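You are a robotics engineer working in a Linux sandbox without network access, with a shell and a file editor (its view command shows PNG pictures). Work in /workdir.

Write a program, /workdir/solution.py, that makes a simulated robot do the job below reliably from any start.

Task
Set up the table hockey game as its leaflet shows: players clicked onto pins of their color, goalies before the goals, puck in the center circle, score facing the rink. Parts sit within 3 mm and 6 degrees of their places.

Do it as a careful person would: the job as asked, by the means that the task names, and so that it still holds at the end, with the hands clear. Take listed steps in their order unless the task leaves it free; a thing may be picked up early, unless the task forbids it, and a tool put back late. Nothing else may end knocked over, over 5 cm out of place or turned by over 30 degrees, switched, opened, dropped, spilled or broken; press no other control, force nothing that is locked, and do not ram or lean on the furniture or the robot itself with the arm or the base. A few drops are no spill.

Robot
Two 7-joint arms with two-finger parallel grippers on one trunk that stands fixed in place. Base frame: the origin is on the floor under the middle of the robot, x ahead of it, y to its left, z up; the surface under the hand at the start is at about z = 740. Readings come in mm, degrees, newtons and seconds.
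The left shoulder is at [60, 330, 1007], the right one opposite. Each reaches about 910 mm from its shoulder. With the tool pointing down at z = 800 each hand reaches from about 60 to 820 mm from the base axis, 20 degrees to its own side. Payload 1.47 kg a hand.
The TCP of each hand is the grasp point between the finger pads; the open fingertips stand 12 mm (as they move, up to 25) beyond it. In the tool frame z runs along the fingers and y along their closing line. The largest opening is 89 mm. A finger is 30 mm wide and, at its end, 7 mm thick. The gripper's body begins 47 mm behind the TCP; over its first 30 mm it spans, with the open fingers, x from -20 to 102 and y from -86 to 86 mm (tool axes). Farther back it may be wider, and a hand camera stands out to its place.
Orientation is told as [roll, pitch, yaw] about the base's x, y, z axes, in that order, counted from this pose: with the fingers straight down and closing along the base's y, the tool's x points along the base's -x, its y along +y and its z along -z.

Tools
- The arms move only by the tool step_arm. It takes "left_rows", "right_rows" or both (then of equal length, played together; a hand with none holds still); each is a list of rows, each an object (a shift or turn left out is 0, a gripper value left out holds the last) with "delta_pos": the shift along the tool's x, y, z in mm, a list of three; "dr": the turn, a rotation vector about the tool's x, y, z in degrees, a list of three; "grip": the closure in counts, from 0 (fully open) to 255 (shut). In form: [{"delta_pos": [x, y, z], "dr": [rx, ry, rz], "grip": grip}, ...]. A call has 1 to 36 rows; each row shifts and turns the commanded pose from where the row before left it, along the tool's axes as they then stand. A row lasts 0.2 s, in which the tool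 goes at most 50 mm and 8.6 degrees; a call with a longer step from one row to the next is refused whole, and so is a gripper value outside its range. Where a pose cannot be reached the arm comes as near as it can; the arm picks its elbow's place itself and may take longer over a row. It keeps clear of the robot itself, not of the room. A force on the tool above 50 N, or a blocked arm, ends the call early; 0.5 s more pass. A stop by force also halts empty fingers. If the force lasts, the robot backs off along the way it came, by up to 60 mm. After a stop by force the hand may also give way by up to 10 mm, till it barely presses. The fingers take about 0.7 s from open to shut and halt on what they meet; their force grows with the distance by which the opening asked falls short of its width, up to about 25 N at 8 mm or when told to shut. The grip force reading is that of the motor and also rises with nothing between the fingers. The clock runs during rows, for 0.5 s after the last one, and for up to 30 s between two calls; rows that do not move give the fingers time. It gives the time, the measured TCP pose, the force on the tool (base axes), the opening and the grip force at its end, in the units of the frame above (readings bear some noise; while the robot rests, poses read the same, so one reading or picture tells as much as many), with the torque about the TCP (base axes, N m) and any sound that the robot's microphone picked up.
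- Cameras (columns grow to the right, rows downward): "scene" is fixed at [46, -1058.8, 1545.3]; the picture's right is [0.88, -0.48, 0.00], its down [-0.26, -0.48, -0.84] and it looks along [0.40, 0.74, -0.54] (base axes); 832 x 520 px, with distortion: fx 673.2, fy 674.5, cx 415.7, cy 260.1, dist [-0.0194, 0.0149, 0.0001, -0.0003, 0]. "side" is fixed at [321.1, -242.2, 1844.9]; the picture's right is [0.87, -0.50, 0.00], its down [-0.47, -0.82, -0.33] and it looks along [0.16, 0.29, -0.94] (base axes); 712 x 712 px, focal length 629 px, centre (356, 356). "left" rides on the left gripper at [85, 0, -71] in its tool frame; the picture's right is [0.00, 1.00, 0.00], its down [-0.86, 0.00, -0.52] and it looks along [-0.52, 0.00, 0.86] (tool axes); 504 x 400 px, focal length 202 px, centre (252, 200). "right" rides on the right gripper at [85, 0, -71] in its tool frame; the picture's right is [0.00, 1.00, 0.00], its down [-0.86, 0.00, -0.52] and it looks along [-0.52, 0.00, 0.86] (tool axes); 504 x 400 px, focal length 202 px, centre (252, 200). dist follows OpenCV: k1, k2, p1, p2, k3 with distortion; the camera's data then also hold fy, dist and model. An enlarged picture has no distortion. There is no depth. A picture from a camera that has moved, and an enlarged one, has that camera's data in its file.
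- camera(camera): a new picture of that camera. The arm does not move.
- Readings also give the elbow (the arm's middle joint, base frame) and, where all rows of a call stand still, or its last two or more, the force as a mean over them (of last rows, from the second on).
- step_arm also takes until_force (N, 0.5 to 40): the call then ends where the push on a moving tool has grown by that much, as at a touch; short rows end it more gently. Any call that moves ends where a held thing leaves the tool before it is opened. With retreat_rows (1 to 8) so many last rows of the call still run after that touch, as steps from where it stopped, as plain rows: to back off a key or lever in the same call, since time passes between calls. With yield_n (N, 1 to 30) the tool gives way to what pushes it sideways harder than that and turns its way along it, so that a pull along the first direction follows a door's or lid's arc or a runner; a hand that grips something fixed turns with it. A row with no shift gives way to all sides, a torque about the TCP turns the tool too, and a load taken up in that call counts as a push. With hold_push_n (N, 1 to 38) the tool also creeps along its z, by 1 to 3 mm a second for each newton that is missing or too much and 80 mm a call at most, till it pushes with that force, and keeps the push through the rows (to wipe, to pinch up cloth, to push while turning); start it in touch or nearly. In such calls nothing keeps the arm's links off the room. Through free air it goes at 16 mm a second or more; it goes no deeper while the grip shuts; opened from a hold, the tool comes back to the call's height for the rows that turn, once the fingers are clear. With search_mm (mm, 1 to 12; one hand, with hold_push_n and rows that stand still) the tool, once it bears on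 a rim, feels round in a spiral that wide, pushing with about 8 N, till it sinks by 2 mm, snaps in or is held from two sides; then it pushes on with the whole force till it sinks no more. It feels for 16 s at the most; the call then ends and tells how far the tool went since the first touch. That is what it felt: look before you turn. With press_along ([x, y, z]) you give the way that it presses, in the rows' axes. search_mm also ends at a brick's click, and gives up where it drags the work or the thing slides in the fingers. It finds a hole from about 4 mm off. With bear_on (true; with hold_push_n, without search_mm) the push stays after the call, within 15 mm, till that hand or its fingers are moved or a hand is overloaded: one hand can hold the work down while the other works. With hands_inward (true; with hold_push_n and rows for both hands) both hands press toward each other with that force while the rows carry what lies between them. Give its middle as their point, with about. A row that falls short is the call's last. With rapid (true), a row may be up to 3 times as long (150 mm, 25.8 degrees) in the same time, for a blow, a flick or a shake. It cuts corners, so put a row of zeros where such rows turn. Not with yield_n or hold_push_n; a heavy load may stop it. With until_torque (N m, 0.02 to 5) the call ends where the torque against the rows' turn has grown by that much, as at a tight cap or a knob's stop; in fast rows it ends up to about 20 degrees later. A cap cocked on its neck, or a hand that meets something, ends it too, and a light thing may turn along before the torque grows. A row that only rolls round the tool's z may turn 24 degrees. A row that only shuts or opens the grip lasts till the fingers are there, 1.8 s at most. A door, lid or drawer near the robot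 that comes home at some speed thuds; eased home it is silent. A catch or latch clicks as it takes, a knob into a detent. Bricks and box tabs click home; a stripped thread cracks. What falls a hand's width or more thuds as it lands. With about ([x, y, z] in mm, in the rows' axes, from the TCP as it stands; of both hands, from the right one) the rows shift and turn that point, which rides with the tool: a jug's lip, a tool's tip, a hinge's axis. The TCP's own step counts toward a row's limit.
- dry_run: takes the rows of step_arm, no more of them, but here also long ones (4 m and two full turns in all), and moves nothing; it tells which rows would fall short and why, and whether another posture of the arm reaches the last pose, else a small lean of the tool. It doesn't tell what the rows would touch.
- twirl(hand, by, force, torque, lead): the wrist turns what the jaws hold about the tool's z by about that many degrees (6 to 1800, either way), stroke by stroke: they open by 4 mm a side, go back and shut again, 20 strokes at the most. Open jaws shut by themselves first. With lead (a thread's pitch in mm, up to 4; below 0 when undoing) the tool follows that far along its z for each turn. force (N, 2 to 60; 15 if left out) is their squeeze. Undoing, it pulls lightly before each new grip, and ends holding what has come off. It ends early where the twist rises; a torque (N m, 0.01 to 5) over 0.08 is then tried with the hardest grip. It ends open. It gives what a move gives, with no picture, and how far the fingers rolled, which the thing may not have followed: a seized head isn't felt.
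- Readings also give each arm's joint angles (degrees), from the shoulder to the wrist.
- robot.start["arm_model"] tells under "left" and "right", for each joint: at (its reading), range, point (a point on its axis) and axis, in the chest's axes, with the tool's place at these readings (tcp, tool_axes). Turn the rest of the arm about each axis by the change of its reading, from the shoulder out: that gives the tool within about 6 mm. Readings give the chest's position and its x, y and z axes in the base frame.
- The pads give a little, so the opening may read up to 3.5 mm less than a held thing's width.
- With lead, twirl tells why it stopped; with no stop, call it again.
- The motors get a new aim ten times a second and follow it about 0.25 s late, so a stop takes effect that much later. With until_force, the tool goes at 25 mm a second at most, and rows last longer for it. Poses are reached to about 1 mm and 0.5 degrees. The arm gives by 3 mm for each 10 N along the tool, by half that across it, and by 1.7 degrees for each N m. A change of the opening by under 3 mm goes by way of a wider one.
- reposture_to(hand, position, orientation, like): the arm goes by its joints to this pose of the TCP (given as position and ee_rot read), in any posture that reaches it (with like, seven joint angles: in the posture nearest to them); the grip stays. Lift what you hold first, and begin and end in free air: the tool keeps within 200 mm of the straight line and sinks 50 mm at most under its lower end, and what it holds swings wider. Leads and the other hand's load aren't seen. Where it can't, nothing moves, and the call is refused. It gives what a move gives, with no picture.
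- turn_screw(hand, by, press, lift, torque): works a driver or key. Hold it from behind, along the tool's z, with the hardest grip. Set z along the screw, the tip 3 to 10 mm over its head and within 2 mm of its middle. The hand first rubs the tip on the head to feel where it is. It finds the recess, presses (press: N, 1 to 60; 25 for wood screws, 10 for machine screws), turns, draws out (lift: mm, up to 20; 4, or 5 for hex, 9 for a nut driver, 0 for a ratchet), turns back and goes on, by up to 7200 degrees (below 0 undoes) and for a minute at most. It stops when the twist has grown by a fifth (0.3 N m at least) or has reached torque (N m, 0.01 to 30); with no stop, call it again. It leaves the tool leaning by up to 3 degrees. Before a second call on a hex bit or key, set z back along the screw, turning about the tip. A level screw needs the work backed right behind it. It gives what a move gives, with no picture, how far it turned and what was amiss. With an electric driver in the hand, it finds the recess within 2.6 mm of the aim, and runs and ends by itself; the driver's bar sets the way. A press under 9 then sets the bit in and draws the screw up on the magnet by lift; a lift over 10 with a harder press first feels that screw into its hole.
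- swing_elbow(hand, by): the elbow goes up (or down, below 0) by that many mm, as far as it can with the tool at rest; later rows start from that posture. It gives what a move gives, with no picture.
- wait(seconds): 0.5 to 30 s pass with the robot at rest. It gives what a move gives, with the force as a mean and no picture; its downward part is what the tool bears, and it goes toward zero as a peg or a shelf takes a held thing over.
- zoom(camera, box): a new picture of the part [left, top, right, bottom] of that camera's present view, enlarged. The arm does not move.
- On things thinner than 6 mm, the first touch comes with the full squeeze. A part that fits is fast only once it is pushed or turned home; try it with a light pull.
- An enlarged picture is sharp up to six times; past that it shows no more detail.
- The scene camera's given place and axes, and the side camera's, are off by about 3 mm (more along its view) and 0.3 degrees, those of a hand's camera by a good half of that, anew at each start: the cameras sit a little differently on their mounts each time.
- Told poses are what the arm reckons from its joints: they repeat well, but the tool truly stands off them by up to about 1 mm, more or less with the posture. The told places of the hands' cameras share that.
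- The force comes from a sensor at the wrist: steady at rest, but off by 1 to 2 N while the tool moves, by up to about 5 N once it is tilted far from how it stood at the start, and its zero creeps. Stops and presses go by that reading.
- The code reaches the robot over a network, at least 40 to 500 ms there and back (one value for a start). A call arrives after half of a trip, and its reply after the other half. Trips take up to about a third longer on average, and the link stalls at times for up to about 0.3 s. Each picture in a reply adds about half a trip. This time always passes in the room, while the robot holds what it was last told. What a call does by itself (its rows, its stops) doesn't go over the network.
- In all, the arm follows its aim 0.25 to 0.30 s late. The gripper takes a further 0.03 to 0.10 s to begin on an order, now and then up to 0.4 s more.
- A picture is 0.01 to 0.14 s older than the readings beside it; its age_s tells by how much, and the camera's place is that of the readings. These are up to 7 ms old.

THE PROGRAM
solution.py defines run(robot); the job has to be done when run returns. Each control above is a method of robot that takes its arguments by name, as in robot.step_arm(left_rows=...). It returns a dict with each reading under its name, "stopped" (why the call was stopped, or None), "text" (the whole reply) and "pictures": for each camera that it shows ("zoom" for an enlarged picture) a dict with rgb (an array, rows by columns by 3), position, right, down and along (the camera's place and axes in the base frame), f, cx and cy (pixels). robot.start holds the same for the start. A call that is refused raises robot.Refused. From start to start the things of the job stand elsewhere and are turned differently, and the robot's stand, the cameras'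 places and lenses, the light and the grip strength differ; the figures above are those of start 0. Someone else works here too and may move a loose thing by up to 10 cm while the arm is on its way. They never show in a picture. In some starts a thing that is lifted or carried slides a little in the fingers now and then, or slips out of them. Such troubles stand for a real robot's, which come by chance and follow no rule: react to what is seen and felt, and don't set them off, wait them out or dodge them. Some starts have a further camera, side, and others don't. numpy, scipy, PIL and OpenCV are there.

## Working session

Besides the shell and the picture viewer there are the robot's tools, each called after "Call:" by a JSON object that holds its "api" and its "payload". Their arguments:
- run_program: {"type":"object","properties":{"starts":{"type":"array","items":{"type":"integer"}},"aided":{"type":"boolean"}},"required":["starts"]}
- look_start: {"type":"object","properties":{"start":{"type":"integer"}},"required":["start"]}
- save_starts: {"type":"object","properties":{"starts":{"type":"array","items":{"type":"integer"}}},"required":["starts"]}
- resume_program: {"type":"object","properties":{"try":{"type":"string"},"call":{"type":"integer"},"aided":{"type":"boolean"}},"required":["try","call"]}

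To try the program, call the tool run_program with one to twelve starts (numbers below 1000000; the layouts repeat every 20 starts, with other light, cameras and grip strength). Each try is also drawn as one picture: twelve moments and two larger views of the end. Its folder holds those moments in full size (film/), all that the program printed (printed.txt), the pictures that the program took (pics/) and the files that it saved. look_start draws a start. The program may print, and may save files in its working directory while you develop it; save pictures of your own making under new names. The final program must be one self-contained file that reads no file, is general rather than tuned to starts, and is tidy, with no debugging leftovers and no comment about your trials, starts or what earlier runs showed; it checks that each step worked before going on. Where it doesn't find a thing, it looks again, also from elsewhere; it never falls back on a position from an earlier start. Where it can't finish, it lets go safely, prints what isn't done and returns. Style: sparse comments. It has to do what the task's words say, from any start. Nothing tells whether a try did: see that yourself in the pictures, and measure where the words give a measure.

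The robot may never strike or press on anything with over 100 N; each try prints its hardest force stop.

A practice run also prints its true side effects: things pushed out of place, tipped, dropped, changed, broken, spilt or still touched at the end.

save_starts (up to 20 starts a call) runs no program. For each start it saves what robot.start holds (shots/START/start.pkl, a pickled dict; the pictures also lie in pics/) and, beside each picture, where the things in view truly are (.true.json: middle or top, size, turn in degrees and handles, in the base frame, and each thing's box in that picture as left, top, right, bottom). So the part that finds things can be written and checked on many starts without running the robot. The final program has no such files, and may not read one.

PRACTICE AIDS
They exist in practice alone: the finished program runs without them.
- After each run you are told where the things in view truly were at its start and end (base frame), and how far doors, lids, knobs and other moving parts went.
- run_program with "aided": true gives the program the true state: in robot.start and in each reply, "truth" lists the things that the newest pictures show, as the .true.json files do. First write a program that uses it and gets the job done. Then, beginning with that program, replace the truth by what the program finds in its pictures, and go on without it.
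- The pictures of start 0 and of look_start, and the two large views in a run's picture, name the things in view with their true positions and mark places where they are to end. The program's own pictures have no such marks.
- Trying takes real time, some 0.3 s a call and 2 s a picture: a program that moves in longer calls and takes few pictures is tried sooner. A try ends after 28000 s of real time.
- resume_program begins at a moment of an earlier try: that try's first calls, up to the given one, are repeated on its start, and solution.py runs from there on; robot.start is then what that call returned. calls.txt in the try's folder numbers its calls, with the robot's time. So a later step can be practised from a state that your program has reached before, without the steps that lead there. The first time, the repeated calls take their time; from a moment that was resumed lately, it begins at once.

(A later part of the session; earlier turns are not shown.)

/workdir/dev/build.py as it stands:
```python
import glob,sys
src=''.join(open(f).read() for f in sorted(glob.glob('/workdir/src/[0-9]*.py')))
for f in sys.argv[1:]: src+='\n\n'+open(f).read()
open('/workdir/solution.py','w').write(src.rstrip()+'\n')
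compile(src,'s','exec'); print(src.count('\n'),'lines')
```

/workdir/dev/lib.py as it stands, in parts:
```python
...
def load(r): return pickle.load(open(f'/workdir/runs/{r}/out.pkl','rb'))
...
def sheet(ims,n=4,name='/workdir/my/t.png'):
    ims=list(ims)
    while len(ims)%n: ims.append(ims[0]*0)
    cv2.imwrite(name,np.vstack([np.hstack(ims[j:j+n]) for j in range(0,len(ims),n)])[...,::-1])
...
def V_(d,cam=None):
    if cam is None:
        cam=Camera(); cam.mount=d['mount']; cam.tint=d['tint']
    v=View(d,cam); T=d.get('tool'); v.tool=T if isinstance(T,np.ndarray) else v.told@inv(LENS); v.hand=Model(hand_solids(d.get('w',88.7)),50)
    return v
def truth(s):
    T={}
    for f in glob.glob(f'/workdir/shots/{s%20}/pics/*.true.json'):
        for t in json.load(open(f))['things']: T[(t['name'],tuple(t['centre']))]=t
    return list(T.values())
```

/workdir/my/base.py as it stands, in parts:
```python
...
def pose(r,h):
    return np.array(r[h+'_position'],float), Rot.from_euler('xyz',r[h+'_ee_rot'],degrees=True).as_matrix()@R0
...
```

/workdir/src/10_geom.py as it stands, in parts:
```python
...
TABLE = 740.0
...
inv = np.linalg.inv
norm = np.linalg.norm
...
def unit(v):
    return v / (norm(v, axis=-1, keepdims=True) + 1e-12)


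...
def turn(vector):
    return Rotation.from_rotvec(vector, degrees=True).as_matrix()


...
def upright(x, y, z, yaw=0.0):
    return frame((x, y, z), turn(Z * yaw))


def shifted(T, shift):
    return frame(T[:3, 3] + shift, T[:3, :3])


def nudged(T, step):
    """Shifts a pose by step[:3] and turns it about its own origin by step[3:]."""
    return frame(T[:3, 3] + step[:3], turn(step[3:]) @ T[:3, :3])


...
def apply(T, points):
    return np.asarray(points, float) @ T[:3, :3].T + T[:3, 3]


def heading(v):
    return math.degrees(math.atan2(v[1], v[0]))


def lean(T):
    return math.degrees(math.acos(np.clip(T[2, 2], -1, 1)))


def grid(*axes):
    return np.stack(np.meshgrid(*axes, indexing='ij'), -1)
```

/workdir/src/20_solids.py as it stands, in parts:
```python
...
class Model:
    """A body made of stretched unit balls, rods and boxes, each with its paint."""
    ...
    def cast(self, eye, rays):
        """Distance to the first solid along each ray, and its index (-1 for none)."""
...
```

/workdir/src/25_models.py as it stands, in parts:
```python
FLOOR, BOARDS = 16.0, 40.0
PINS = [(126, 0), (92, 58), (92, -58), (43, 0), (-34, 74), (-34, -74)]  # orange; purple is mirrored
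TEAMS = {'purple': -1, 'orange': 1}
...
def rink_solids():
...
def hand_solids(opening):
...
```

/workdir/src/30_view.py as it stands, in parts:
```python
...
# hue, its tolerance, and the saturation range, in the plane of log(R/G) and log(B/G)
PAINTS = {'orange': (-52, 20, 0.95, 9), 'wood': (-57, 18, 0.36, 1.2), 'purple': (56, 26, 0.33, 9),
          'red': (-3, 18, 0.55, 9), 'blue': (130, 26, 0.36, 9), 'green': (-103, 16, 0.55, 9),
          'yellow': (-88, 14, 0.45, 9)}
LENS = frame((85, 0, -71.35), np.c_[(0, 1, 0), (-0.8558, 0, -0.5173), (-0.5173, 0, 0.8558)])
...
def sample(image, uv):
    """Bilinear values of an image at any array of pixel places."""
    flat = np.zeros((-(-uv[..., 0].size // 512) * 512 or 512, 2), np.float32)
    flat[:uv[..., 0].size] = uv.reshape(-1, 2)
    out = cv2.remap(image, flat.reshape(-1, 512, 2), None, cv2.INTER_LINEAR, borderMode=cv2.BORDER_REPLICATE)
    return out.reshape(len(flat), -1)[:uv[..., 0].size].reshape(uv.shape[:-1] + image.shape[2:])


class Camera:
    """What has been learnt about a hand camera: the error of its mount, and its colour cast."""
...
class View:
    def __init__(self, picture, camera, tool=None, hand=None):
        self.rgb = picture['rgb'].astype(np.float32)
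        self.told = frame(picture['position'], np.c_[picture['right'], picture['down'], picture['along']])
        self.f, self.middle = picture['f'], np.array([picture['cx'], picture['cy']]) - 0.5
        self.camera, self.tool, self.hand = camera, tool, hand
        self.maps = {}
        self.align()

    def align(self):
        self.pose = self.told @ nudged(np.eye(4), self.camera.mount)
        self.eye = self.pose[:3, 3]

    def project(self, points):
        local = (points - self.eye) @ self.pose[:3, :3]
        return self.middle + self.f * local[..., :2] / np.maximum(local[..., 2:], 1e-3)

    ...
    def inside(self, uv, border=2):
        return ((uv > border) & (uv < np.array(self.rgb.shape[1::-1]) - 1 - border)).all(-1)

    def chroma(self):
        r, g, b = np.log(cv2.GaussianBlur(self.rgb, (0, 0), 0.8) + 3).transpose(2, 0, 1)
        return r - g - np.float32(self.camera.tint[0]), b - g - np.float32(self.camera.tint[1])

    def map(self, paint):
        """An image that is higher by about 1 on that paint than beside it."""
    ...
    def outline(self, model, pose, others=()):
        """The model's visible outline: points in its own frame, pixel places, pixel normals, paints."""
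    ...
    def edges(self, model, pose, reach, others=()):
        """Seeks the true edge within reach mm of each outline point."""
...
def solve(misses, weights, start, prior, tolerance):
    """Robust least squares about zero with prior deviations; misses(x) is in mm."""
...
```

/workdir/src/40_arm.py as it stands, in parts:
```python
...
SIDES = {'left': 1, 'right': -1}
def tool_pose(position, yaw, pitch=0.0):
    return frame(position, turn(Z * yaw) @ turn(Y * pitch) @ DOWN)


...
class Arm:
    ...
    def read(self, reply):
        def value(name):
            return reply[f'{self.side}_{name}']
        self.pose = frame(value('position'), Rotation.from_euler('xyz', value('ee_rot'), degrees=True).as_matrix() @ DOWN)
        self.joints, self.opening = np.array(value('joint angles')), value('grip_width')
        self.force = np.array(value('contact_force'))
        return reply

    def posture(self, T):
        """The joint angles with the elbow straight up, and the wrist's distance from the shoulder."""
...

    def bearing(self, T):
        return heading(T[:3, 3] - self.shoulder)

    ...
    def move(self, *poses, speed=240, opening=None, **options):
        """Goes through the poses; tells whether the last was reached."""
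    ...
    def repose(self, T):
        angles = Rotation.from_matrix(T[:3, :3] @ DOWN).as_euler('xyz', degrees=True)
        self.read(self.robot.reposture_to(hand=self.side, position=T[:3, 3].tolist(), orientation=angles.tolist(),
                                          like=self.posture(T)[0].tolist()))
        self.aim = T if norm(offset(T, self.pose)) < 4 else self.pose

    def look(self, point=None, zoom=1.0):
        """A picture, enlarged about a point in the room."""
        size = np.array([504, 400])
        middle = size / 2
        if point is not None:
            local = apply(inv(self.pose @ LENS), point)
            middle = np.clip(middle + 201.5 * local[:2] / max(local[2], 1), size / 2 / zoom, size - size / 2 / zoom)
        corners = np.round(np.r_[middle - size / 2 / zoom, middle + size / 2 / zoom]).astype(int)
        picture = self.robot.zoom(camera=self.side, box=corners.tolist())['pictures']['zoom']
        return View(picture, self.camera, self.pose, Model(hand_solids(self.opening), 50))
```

```bash
cd /workdir && cat > dev/s0.py <<'EOF'
from lib import *
o=load('008_start'+sys.argv[1])
print(type(o), len(o))
if isinstance(o,dict): print(list(o.keys())[:20])
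else: print(o[0].keys() if isinstance(o[0],dict) else type(o[0]))
EOF
cd dev && python3 s0.py 4; sed -n 1,40p col.py; ls ../runs/008_start4
```

```text
<class 'list'> 16
dict_keys(['position', 'right', 'down', 'along', 'f', 'cx', 'cy', 'age_s', 'rgb'])
exec(open('/workdir/dev/lib.py').read())
RK={0:(569.6,30.4),2:(420,30.5),3:(520.8,-120),4:(469.2,-173),13:(470,-171.2)}
def ch(v,P):
    uv=v.project(np.array(P,float)); k=v.inside(uv)&(uv[...,1]<225)
    if k.sum()<1: return None
    c=np.log(np.median(sample(v.rgb,uv[k]),0)+3); return np.array([c[0]-c[1],c[2]-c[1],np.exp(c[1])])
def hs(c,t): a,b=c[:2]-t[:2]; return f'({np.degrees(np.arctan2(b,a)):4.0f},{np.hypot(a,b):.2f},{c[2]:3.0f})'
for s,xy in RK.items():
    o=load(f'008_start{s}'); K=upright(*xy,740,-90); tr=truth(s)
    for side in (0,1):
        V=[V_(p,Camera()) for p in o[side::2]]
        F=[c for v in V if (c:=ch(v,apply(K,grid(np.arange(-170,171,20),np.arange(-85,86,20),[16]).reshape(-1,3)))) is not None]
        t=np.median(F,0); print(s,side,'floor',t,np.std(F,0))
        def rep(n,P):
            C=[c for v in V if (c:=ch(v,P)) is not None]
            if C: print('   ',n,hs(np.median(C,0),t),end='')
        rep('Odisc',apply(K,[(x+4,y,16) for x,y in PINS])); rep('Pdisc',apply(K,[(-x+4,y,16) for x,y in PINS])); rep('wood',apply(K,[(x,-116,40) for x in range(-200,200,30)]))
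        rep('table',apply(K,[(x,y,0) for x in range(-200,200,30) for y in (-150,150)]))
        for n,z in (('purple toy',783),('orange toy',783),('end screen',810),('scoreboard',785),('puck',750)):
            P=[(*t_['centre'][:2],z) for t_ in tr if n in t_['name'] and 'post' not in t_['name']]
            rep(n[:6],P)
        rep('goal',[apply(upright(*t_['centre'][:2],740,t_['yaw']),(12,0,36)) for t_ in tr if t_['name']=='toy goal'])
        print()
calls.txt
film
film.png
out.pkl
pics
printed.txt
solution.py
```

View /workdir/my/sheet4.png

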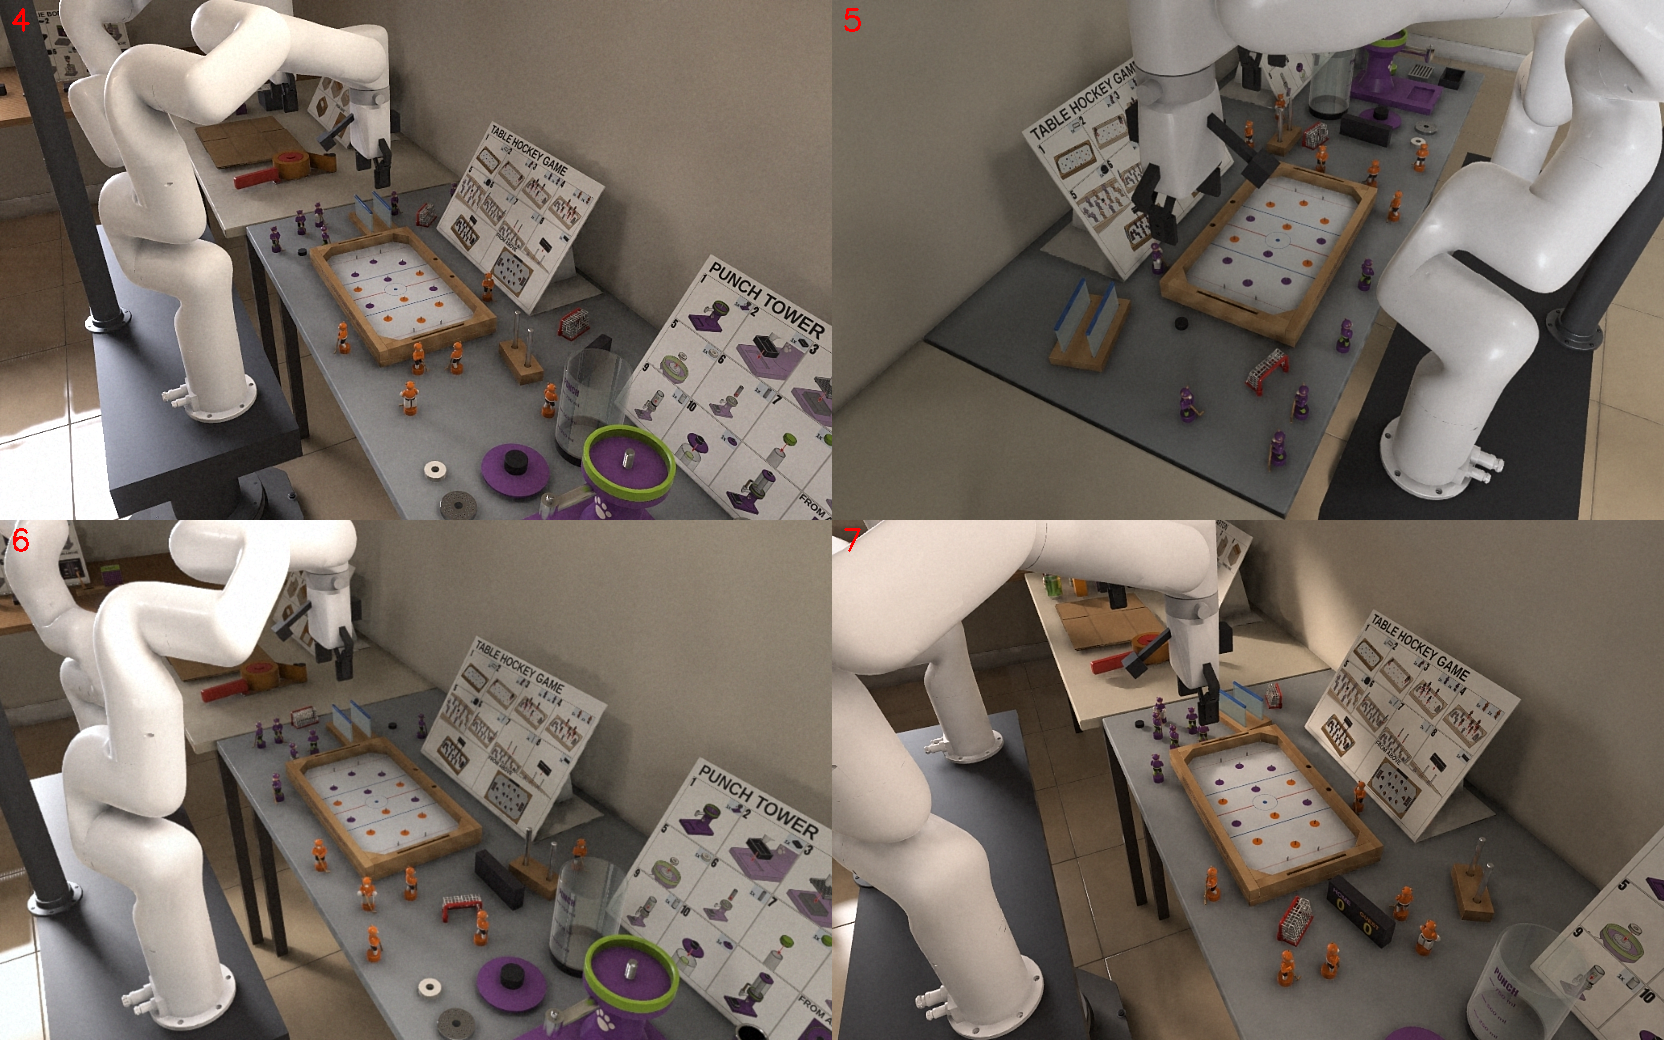

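```bash
cd /workdir/dev && cat > s0.py <<'EOF'
exec(open('/workdir/dev/lib.py').read())
o=load('008_start'+sys.argv[1])
ims=[p['rgb'][::-1,::-1] if i%2==0 else p['rgb'] for i,p in enumerate(o)]
ims=[np.rot90(p['rgb'],0) for p in o]
sheet(ims[0::2]+ims[1::2],4)
EOF
python3 s0.py 4
```

```text
(no output)
```

View /workdir/my/t.png

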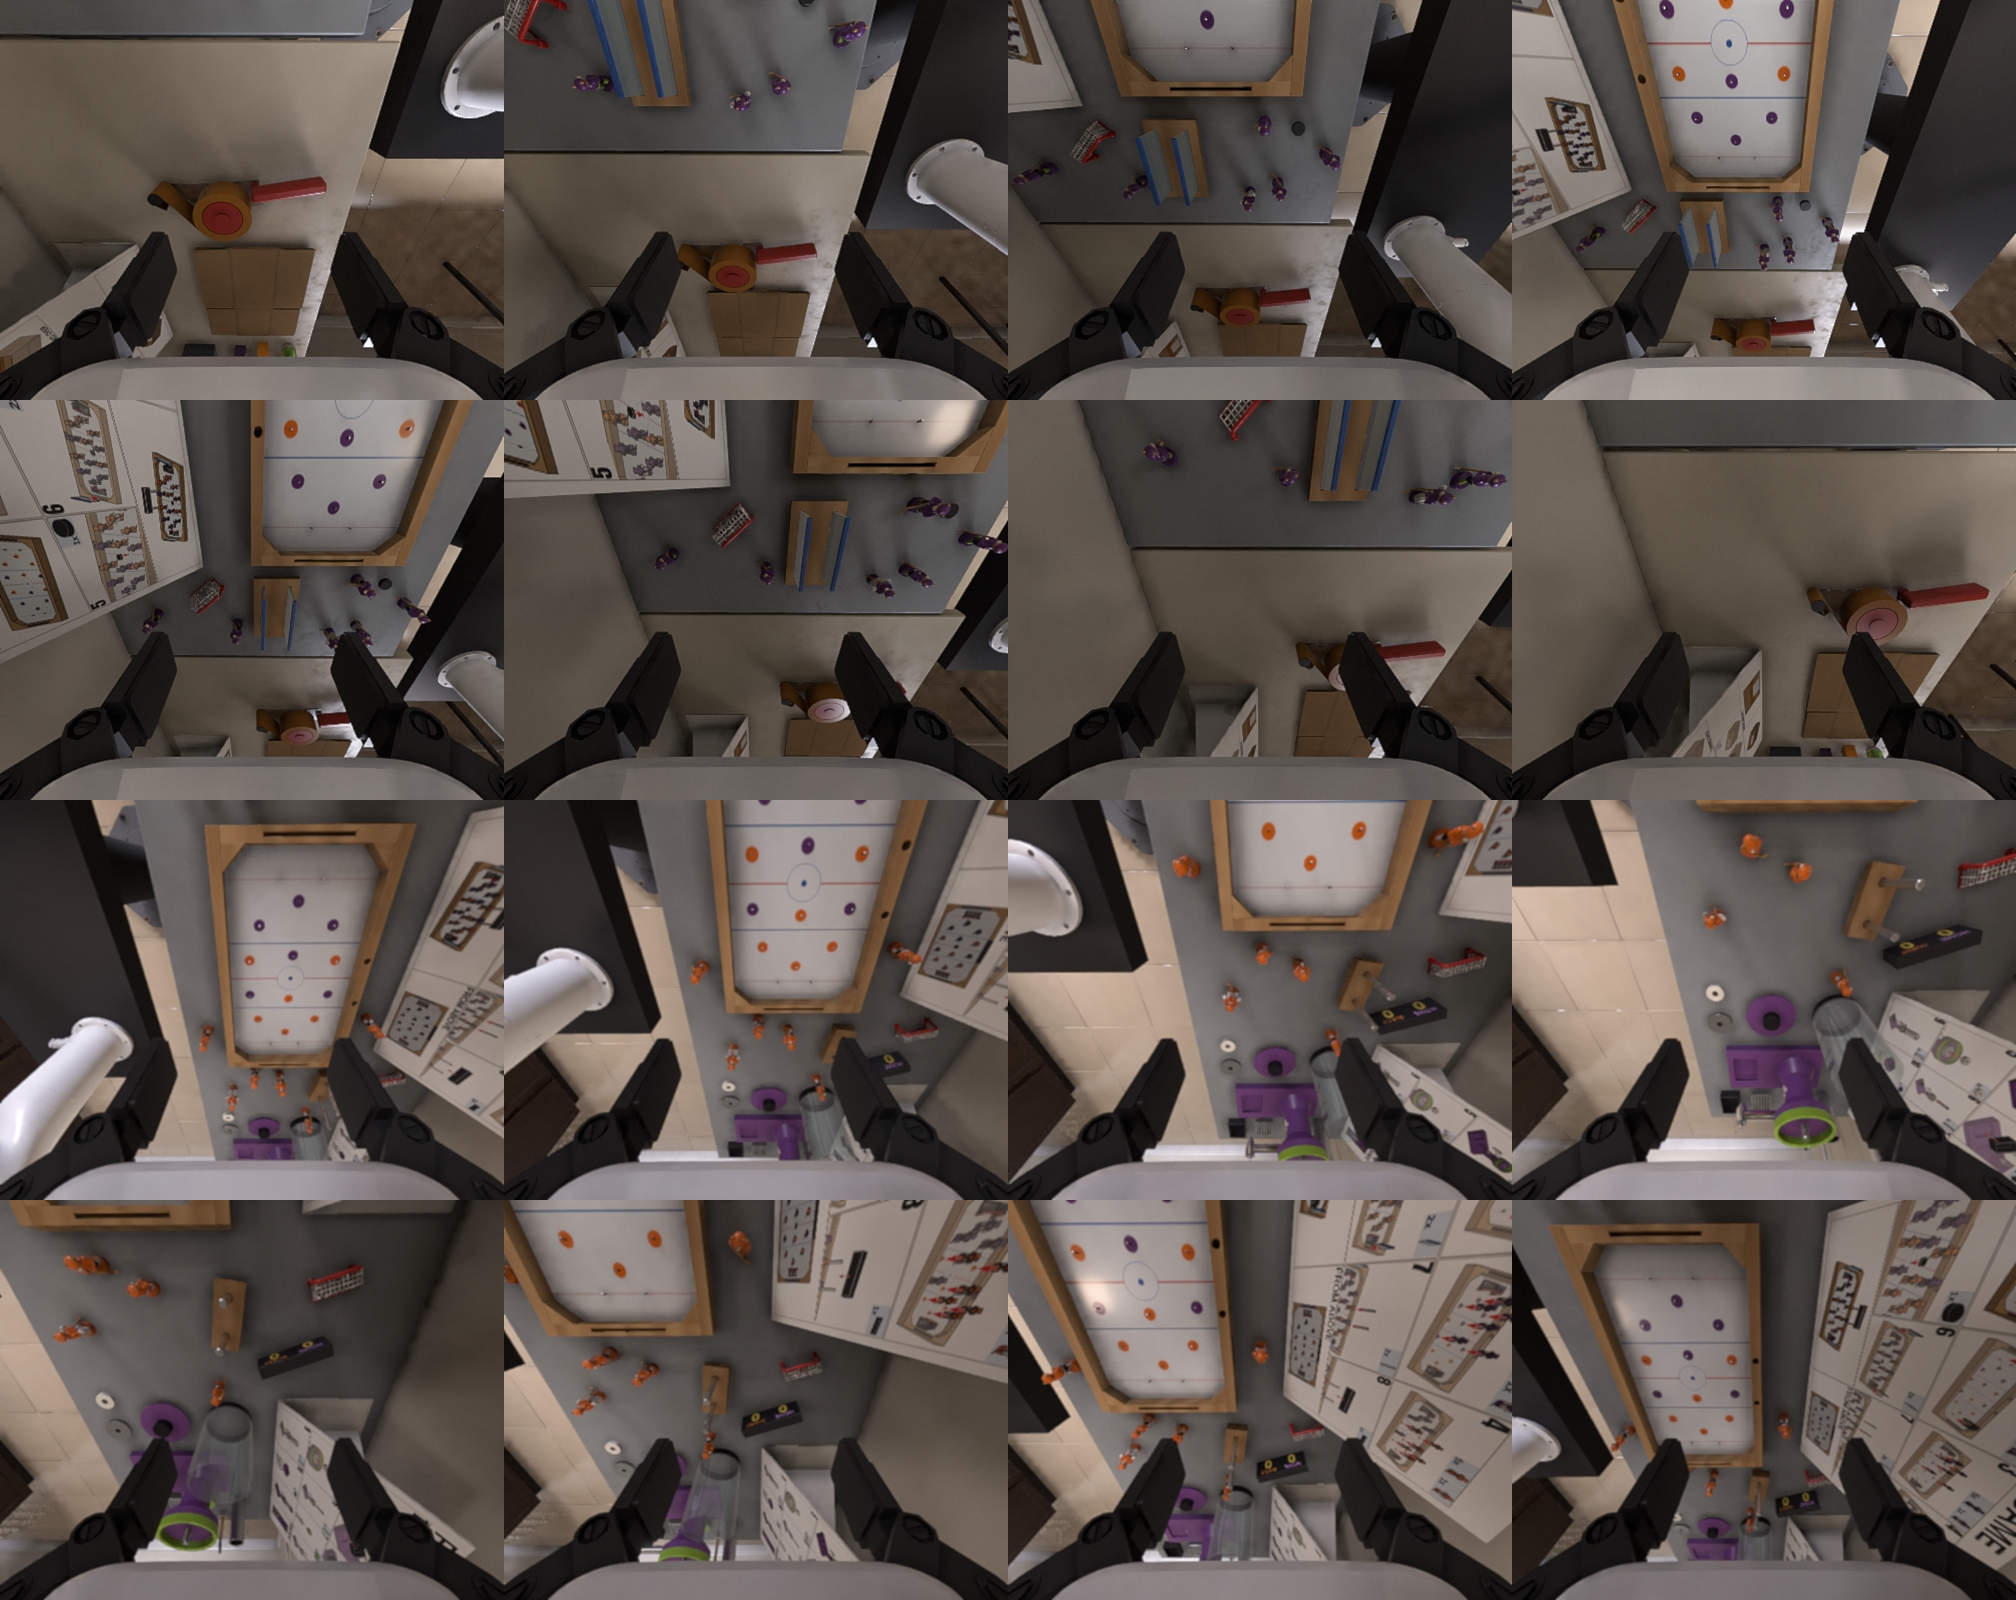

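```bash
cd /workdir && df -h . | tail -1; du -sh runs; ls runs/013_start1/pics | head -8; ls runs/013_start1/pics | wc -l; cat runs/013_start1/pics/$(ls runs/013_start1/pics | grep zoom.json | head -1); head -20 runs/013_start1/calls.txt | cut -c1-200; free -g | head -2
```

```text
/dev/vda        252G  1.9G   80G   3% /
390M	runs
000_left.json
000_left.png
000_right.json
000_right.png
000_scene.json
000_scene.png
000_side.json
000_side.png
146
{"position": [419.9, -164.1, 1091.2], "right": [1.0, -0.0006, 0.0046], "down": [-0.0029, -0.8559, 0.5171], "along": [0.0036, -0.5171, -0.8559], "f": 201.5, "cx": 252.0, "cy": 200.0, "age_s": 0.119}1 3.6 s reposture_to
2 6.0 s reposture_to
3 6.2 s zoom
4 7.6 s step_arm
5 7.8 s zoom
6 9.5 s step_arm
7 9.7 s zoom
8 13.3 s step_arm
9 13.6 s zoom
10 17.0 s step_arm
11 17.2 s zoom
12 21.7 s step_arm
13 27.3 s step_arm
14 27.5 s zoom
15 29.3 s step_arm
16 29.5 s zoom
17 33.2 s step_arm
18 33.4 s zoom
19 36.8 s step_arm
20 37.0 s zoom
               total        used        free      shared  buff/cache   available
Mem:               3           0           3           0           0           3
```

```bash
cd /workdir/dev && cat > s1.py <<'EOF'
exec(open('/workdir/dev/lib.py').read())
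RK={}
for s in range(20):
    st=pickle.load(open(f'/workdir/shots/{s}/start.pkl','rb'))
    ticks=grid(np.arange(300,700,3.),np.arange(-300,200,3.),[756.])[:,:,0]; sc=0
    for n,p in st['pictures'].items():
        v=View(p,Camera())
        for x,y in PINS:
            for c,sg in TEAMS.items():
                uv=v.project(ticks+(y,-sg*x,0)); sc=sc+sample(v.map(c),uv)*v.inside(uv)
    p=ticks.reshape(-1,3)[ndimage.gaussian_filter(sc,1).argmax()]; RK[s]=p[:2]
    rel=np.array([t['centre'][:2] for t in truth(s)])-p[:2]
    print(s,p[:2],'rel x',rel[:,0].min(),rel[:,0].max(),'y',rel[:,1].min(),rel[:,1].max(),'hands',st['left_position'],st['right_position'],st['left_ee_rot'],st['right_ee_rot'])
pickle.dump(RK,open('RK.pkl','wb'))
EOF
python3 s1.py
```

```text
0 [567.  30.] rel x -185.0 223.0 y -408.0 404.0 hands [389.2, 250.2, 1073.7] [458.9, -59.9, 996.9] [0.0, -0.1, 0.2] [0.0, 0.0, 0.0]
1 [ 471. -120.] rel x -173.0 219.0 y -397.0 394.0 hands [360.5, 153.0, 1091.5] [435.9, -155.6, 1023.7] [0.0, 0.0, 0.0] [0.0, 0.0, 0.0]
2 [420.  27.] rel x -187.0 235.0 y -329.0 458.0 hands [526.1, 397.0, 1021.7] [462.2, -4.4, 1087.9] [0.0, 0.0, 0.1] [0.1, 0.0, 0.0]
3 [ 519. -123.] rel x -182.0 296.0 y -396.0 426.0 hands [467.9, 331.3, 1007.6] [446.7, -120.7, 993.8] [0.0, -0.1, 0.1] [0.0, 0.0, 0.0]
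4 [ 468. -171.] rel x -176.0 325.0 y -440.0 379.0 hands [354.7, 164.4, 1093.3] [445.4, -125.5, 1015.6] [0.1, 0.3, 0.0] [0.0, 0.0, 0.0]
5 [420.  27.] rel x -195.0 205.0 y -440.0 402.0 hands [396.5, 358.0, 1070.0] [492.3, -50.7, 1042.7] [-0.1, -0.1, 0.0] [0.0, 0.0, 0.0]
6 [522. -18.] rel x -187.0 237.0 y -384.0 436.0 hands [444.7, 461.7, 1067.8] [462.5, 20.0, 1061.0] [0.0, 0.0, 0.0] [0.0, 0.0, 0.0]
7 [ 570. -117.] rel x -164.0 229.0 y -387.0 385.0 hands [400.3, 232.1, 1071.7] [446.9, -121.5, 1007.7] [0.0, -0.1, 0.0] [0.0, -0.1, 0.0]
8 [ 570. -171.] rel x -199.0 254.0 y -418.0 437.0 hands [442.7, 239.1, 1028.7] [445.3, -124.7, 1002.0] [0.0, 0.0, 0.0] [0.0, 0.0, 0.1]
9 [420.  30.] rel x -191.0 276.0 y -421.0 411.0 hands [396.6, 357.9, 1051.6] [462.6, 14.0, 998.2] [-0.1, -0.1, -0.1] [-0.1, 0.0, 0.1]
10 [ 621. -123.] rel x -195.0 183.0 y -407.0 444.0 hands [397.0, 237.7, 1046.3] [443.7, -131.7, 1023.6] [0.0, 0.0, 0.0] [0.1, -0.1, 0.0]
11 [567. -69.] rel x -198.0 148.0 y -395.0 418.0 hands [430.0, 261.7, 1070.8] [445.4, -127.0, 1001.7] [0.0, 0.1, -0.1] [0.0, 0.0, 0.0]
12 [519. -24.] rel x -186.0 242.0 y -434.0 434.0 hands [397.8, 237.3, 1080.1] [497.6, -87.1, 1007.1] [0.1, 0.0, 0.0] [0.0, 0.0, 0.1]
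13 [ 471. -171.] rel x -211.0 266.0 y -403.0 428.0 hands [438.4, 148.3, 1026.2] [403.9, -227.3, 1053.8] [0.0, 0.0, 0.0] [-0.1, -0.1, 0.2]
14 [522. -72.] rel x -221.0 217.0 y -436.0 400.0 hands [443.5, 267.7, 986.3] [388.5, -49.8, 1084.0] [-0.1, -0.1, 0.0] [0.0, 0.0, 0.0]
15 [ 471. -120.] rel x -188.0 302.0 y -425.0 421.0 hands [410.7, 213.5, 1067.7] [384.6, -73.8, 1054.5] [0.1, -0.2, 0.1] [0.0, 0.0, 0.1]
16 [ 468. -117.] rel x -215.0 205.0 y -431.0 431.0 hands [437.8, 148.7, 1025.8] [420.2, -195.3, 1044.4] [0.0, 0.0, 0.1] [0.0, 0.0, -0.1]
17 [474. -21.] rel x -187.0 268.0 y -388.0 396.0 hands [466.8, 396.4, 1050.9] [550.0, -7.9, 1006.1] [0.1, 0.1, -0.1] [-0.1, -0.1, 0.0]
18 [468. -72.] rel x -193.0 200.0 y -390.0 461.0 hands [465.9, 337.0, 1013.9] [445.2, -125.0, 1059.4] [0.0, -0.1, 0.0] [0.0, 0.0, 0.1]
19 [ 471. -171.] rel x -189.0 259.0 y -407.0 403.0 hands [420.0, 194.8, 1040.0] [596.8, -279.7, 992.8] [0.0, 0.0, 0.1] [0.0, 0.0, 0.1]
```

```bash
cd /workdir && python3 - <<'EOF'
import re
s=open('src/30_view.py').read()
s=s.replace("""PAINTS = {'orange': (-52, 20, 0.95, 9), 'wood': (-57, 18, 0.36, 1.2), 'purple': (56, 26, 0.33, 9),
          'red': (-3, 18, 0.55, 9), 'blue': (130, 26, 0.36, 9), 'green': (-103, 16, 0.55, 9),""",
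"""PAINTS = {'orange': (-50, 20, 0.8, 9), 'wood': (-57, 18, 0.3, 0.95), 'purple': (50, 26, 0.33, 9),
          'red': (-3, 18, 0.5, 9), 'blue': (128, 26, 0.3, 9), 'green': (-103, 16, 0.55, 9),""")
s=s.replace("""    def chroma(self):""","""    def sees(self, points):
        \"\"\"Whether points lie in the picture and clear of the hand.\"\"\"
        uv = self.project(points)
        if self.clear is None:
            rays = self.rays(grid(np.arange(4, 504, 8.0), np.arange(4, 400, 8.0)).reshape(-1, 2))
            hit = self.hand.cast(apply(inv(self.tool), self.eye), rays @ self.tool[:3, :3])[1]
            self.clear = cv2.erode(np.float32(hit < 0).reshape(63, 50).T, None)
        return self.inside(uv) & (sample(self.clear, (uv - 4) / 8) > 0.5)

    def chroma(self):""")
s=s.replace("""        self.maps = {}
        self.align()""","""        self.maps, self.clear = {}, None
        self.align()""")
s+='''

def seek(model, rest, views, centre, radius, turns, cell):
    """Sweeps the outline that a model shows from above over plan views of a square of the table.

    Returns the local peaks, best first, as (score, pose); rest is the pose at x = y = yaw = 0.
    """
    point, normal, paint = model.outline(apply(inv(rest), Z * 9000))
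    point, normal = apply(rest, point), normal @ rest[:3, :3].T
    probes = np.flatnonzero(paint != 'none')
    probes = probes[np.linspace(0, len(probes) - 1, 70).astype(int)]
    size = norm(point[probes, :2], axis=1).max()
    pad, half = int(size / cell) + 3, int(radius / cell)
    ticks = np.arange(-half - pad, half + pad + 1) * cell
    cells = grid(centre[0] + ticks, centre[1] + ticks, [0.0])[:, :, 0].astype(np.float32)
    layer = [(paint[i], np.round(point[i, 2] / 6) * 6) for i in probes]
    plans = {}
    for colour, height in set(layer):
        total, weight = np.zeros((2,) + cells.shape[:2], np.float32)
        for view in views:
            rough = view.inside(view.project(cells[::8, ::8] + Z * height), -40)
            if rough.any():
                part = tuple(slice(max(8 * k.min() - 8, 0), 8 * k.max() + 8) for k in np.nonzero(rough))
                spots = cells[part] + Z * height
                trust = view.sees(spots) * unit(spots - view.eye)[..., 2] ** 6
                total[part] += trust * sample(view.map(colour), view.project(spots))
                weight[part] += trust
        plans[colour, height] = np.where(weight > 0, total / (weight + 1e-20), np.nan)
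    yaws = np.linspace(0, turns, 1 + int(math.radians(turns) * size / cell / 2), endpoint=False)
    best, best_yaw = np.zeros((2, 2 * half + 1, 2 * half + 1), np.float32)
    for yaw in yaws:
        score, R = 0, turn(Z * yaw)
        for i, key in zip(probes, layer):
            (a, b), (c, d) = (np.round(R @ (point[i] / cell + s * normal[i]))[:2].astype(int) + pad for s in (-1, 1))
            step = plans[key][a:, b:][:len(best), :len(best)] - plans[key][c:, d:][:len(best), :len(best)]
            score = score + np.nan_to_num(np.clip(step, -1, 1), copy=False) / len(probes)
        best_yaw[score > best] = yaw
        best = np.maximum(best, score)
    peaks = np.argwhere((best == ndimage.maximum_filter(best, int(24 / cell) | 1)) & (best > 0.08))
    return sorted(((best[i, j], upright(*cells[i + pad, j + pad], best_yaw[i, j]) @ rest) for i, j in peaks),
                  key=lambda peak: -peak[0])
'''
open('src/30_view.py','w').write(s)

s=open('src/40_arm.py').read()
s=s.replace("""    def bearing(self, T):""","""    def at_height(self, T, z):
        \"\"\"The pose at another height, drawn toward the shoulder as far as the reach demands.\"\"\"
        T = shifted(T, Z * (z - T[2, 3]))
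        while self.posture(T)[1] > 640 and norm((self.shoulder - T[:3, 3])[:2]) > 100:
            T = shifted(T, 4 * unit((self.shoulder - T[:3, 3]) * (1, 1, 0)))
        return T

    def bearing(self, T):""")
s=s[:s.index("    def look(self")]+'''    def zoom(self, corners):
        picture = self.robot.zoom(camera=self.side, box=[round(c) for c in corners])['pictures']['zoom']
        return View(picture, self.camera, self.pose, Model(hand_solids(self.opening), 50))

    def look(self, point, zoom):
        """A picture, enlarged about a point in the room."""
        size, local = np.array([504, 400]), apply(inv(self.pose @ LENS), point)
        half = size / 2 / zoom
        middle = np.clip(size / 2 + 201.5 * local[:2] / max(local[2], 1), half, size - half)
        return self.zoom([*(middle - half), *(middle + half)])
'''
open('src/40_arm.py','w').write(s)
EOF
cat > dev/hook.py <<'EOF'
import pickle,time,traceback
np.set_printoptions(precision=2,suppress=True,linewidth=200)
def show(T): return f'{T[:3,3].round(1)} yaw {heading(T[:3,0]):.1f} lean {lean(T):.1f}'
LOG={'views':[]}
_zoom=Arm.zoom
def zoom(self,corners):
    v=_zoom(self,corners); v.n=len(LOG['views'])
    LOG['views'].append(dict(png=cv2.imencode('.png',v.rgb.astype('u1'))[1],position=v.told[:3,3],right=v.told[:3,0],down=v.told[:3,1],along=v.told[:3,2],f=v.f,cx=v.middle[0]+.5,cy=v.middle[1]+.5,tool=v.tool,side=self.side,w=self.opening,by=[f.name for f in traceback.extract_stack()[-5:-1]]))
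    LOG[self.side]=self.camera.__dict__
    return v
Arm.zoom=zoom
_run=run
def run(robot):
    try: _run(robot)
    finally: pickle.dump(LOG,open('out.pkl','wb'))
EOF
cat > dev/exp3.py <<'EOF'
RINK=Model(rink_solids(),2.5)
HIGH=TABLE+310
def calibrate(rink, views, camera):
    def misses(x):
        camera.mount = x[6:]
        for view in views:
            view.align()
        T = nudged(rink, x[:6])
        return np.concatenate([((v.project(apply(T, p)) - uv) * n).sum(1) for v, (p, uv, n, _) in seen])
    ice = apply(rink, grid(np.arange(-170, 171, 10), np.arange(-85, 86, 10), [FLOOR]).reshape(-1, 3))
    camera.tint = np.median(np.concatenate([sample(np.dstack(v.chroma()), v.project(ice[v.sees(ice)])) for v in views]), 0)
    x = np.zeros(12)
    for reach in (7, 4, 2, 1.2, 1):
        seen = [(v, e) for v in views if (e := v.edges(RINK, nudged(rink, x[:6]), reach))]
        weights = np.concatenate([e[3] for _, e in seen])
        x = solve(misses, weights * 0.2, x, np.r_[9, 9, 0.3, 0.01, 0.01, 2, 1.5, 1.5, 4, 0.2, 0.2, 0.2], 0.6 * reach)
        r = misses(x)
    print('rink',show(nudged(rink,x[:6])),x[6:].round(2),'rms',np.sqrt(np.average(np.minimum(r*r,1),weights=weights)).round(3),weights.mean().round(2),camera.tint)
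    return nudged(rink, x[:6])
def park(A): return tool_pose((210,590*A.sign,1080),-120*A.sign)
def run(robot):
    L,R=Arm(robot,'left'),Arm(robot,'right')
    for A in (L,R):
        A.move(A.at_height(A.aim,1080),tool_pose((300,400*A.sign,1080),90*A.sign),opening=89); A.repose(park(A))
    V=[]
    for y in (-200,0):
        R.move(tool_pose((450,y,HIGH),-90)); V.append(R.zoom((0,0,504,400)))
    t=time.time(); found=seek(RINK,upright(0,0,TABLE),V,(500,0),350,360,5); print([(round(float(s),2),show(T)) for s,T in found[:3]],round(time.time()-t,1))
    rink=found[0][1]
    if rink[0,1]<0: print('flipped')
    for A in (R,L):
        s=A.sign; p=rink[:3,3]; V=[]
        for x,y,z,yaw in ((-30,70,1000,90),(-40,60,880,260),(-20,40,860,180),(-40,70,880,90)):
            A.move(A.at_height(tool_pose((p[0]+x,p[1]+s*y,z),s*yaw),z)); V.append(A.look(A.pose[:3,3]*(1,1,0)+Z*756+A.pose[:3,0]*30,1.4))
        rink=calibrate(rink,V,A.camera)
        A.move(A.at_height(A.aim,HIGH))
        for x,y in ((-90,40),(90,100),(-90,190),(120,250),(-90,340),(120,400)):
            A.move(A.at_height(tool_pose((p[0]+x,p[1]+s*y,HIGH),90*s),HIGH))
            A.zoom((0,0,252,200)); A.zoom((252,0,504,200))
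        A.move(park(A)); print(A.side,A.joints,A.reply['t'])
    LOG['rink']=rink
EOF
python3 dev/build.py dev/exp3.py dev/hook.py
cat >> dev/lib.py <<'EOF'
def views(o):
    cams={}
    for s in SIDES:
        cams[s]=Camera(); cams[s].__dict__.update(o.get(s,{}))
    out=[]
    for d in o['views']:
        d=dict(d,rgb=cv2.imdecode(d['png'],1)); v=V_(d,cams[d['side']]); v.by=d['by']; v.side=d['side']; v.n=len(out); out.append(v)
    return out
EOF
```

```text
698 lines
```

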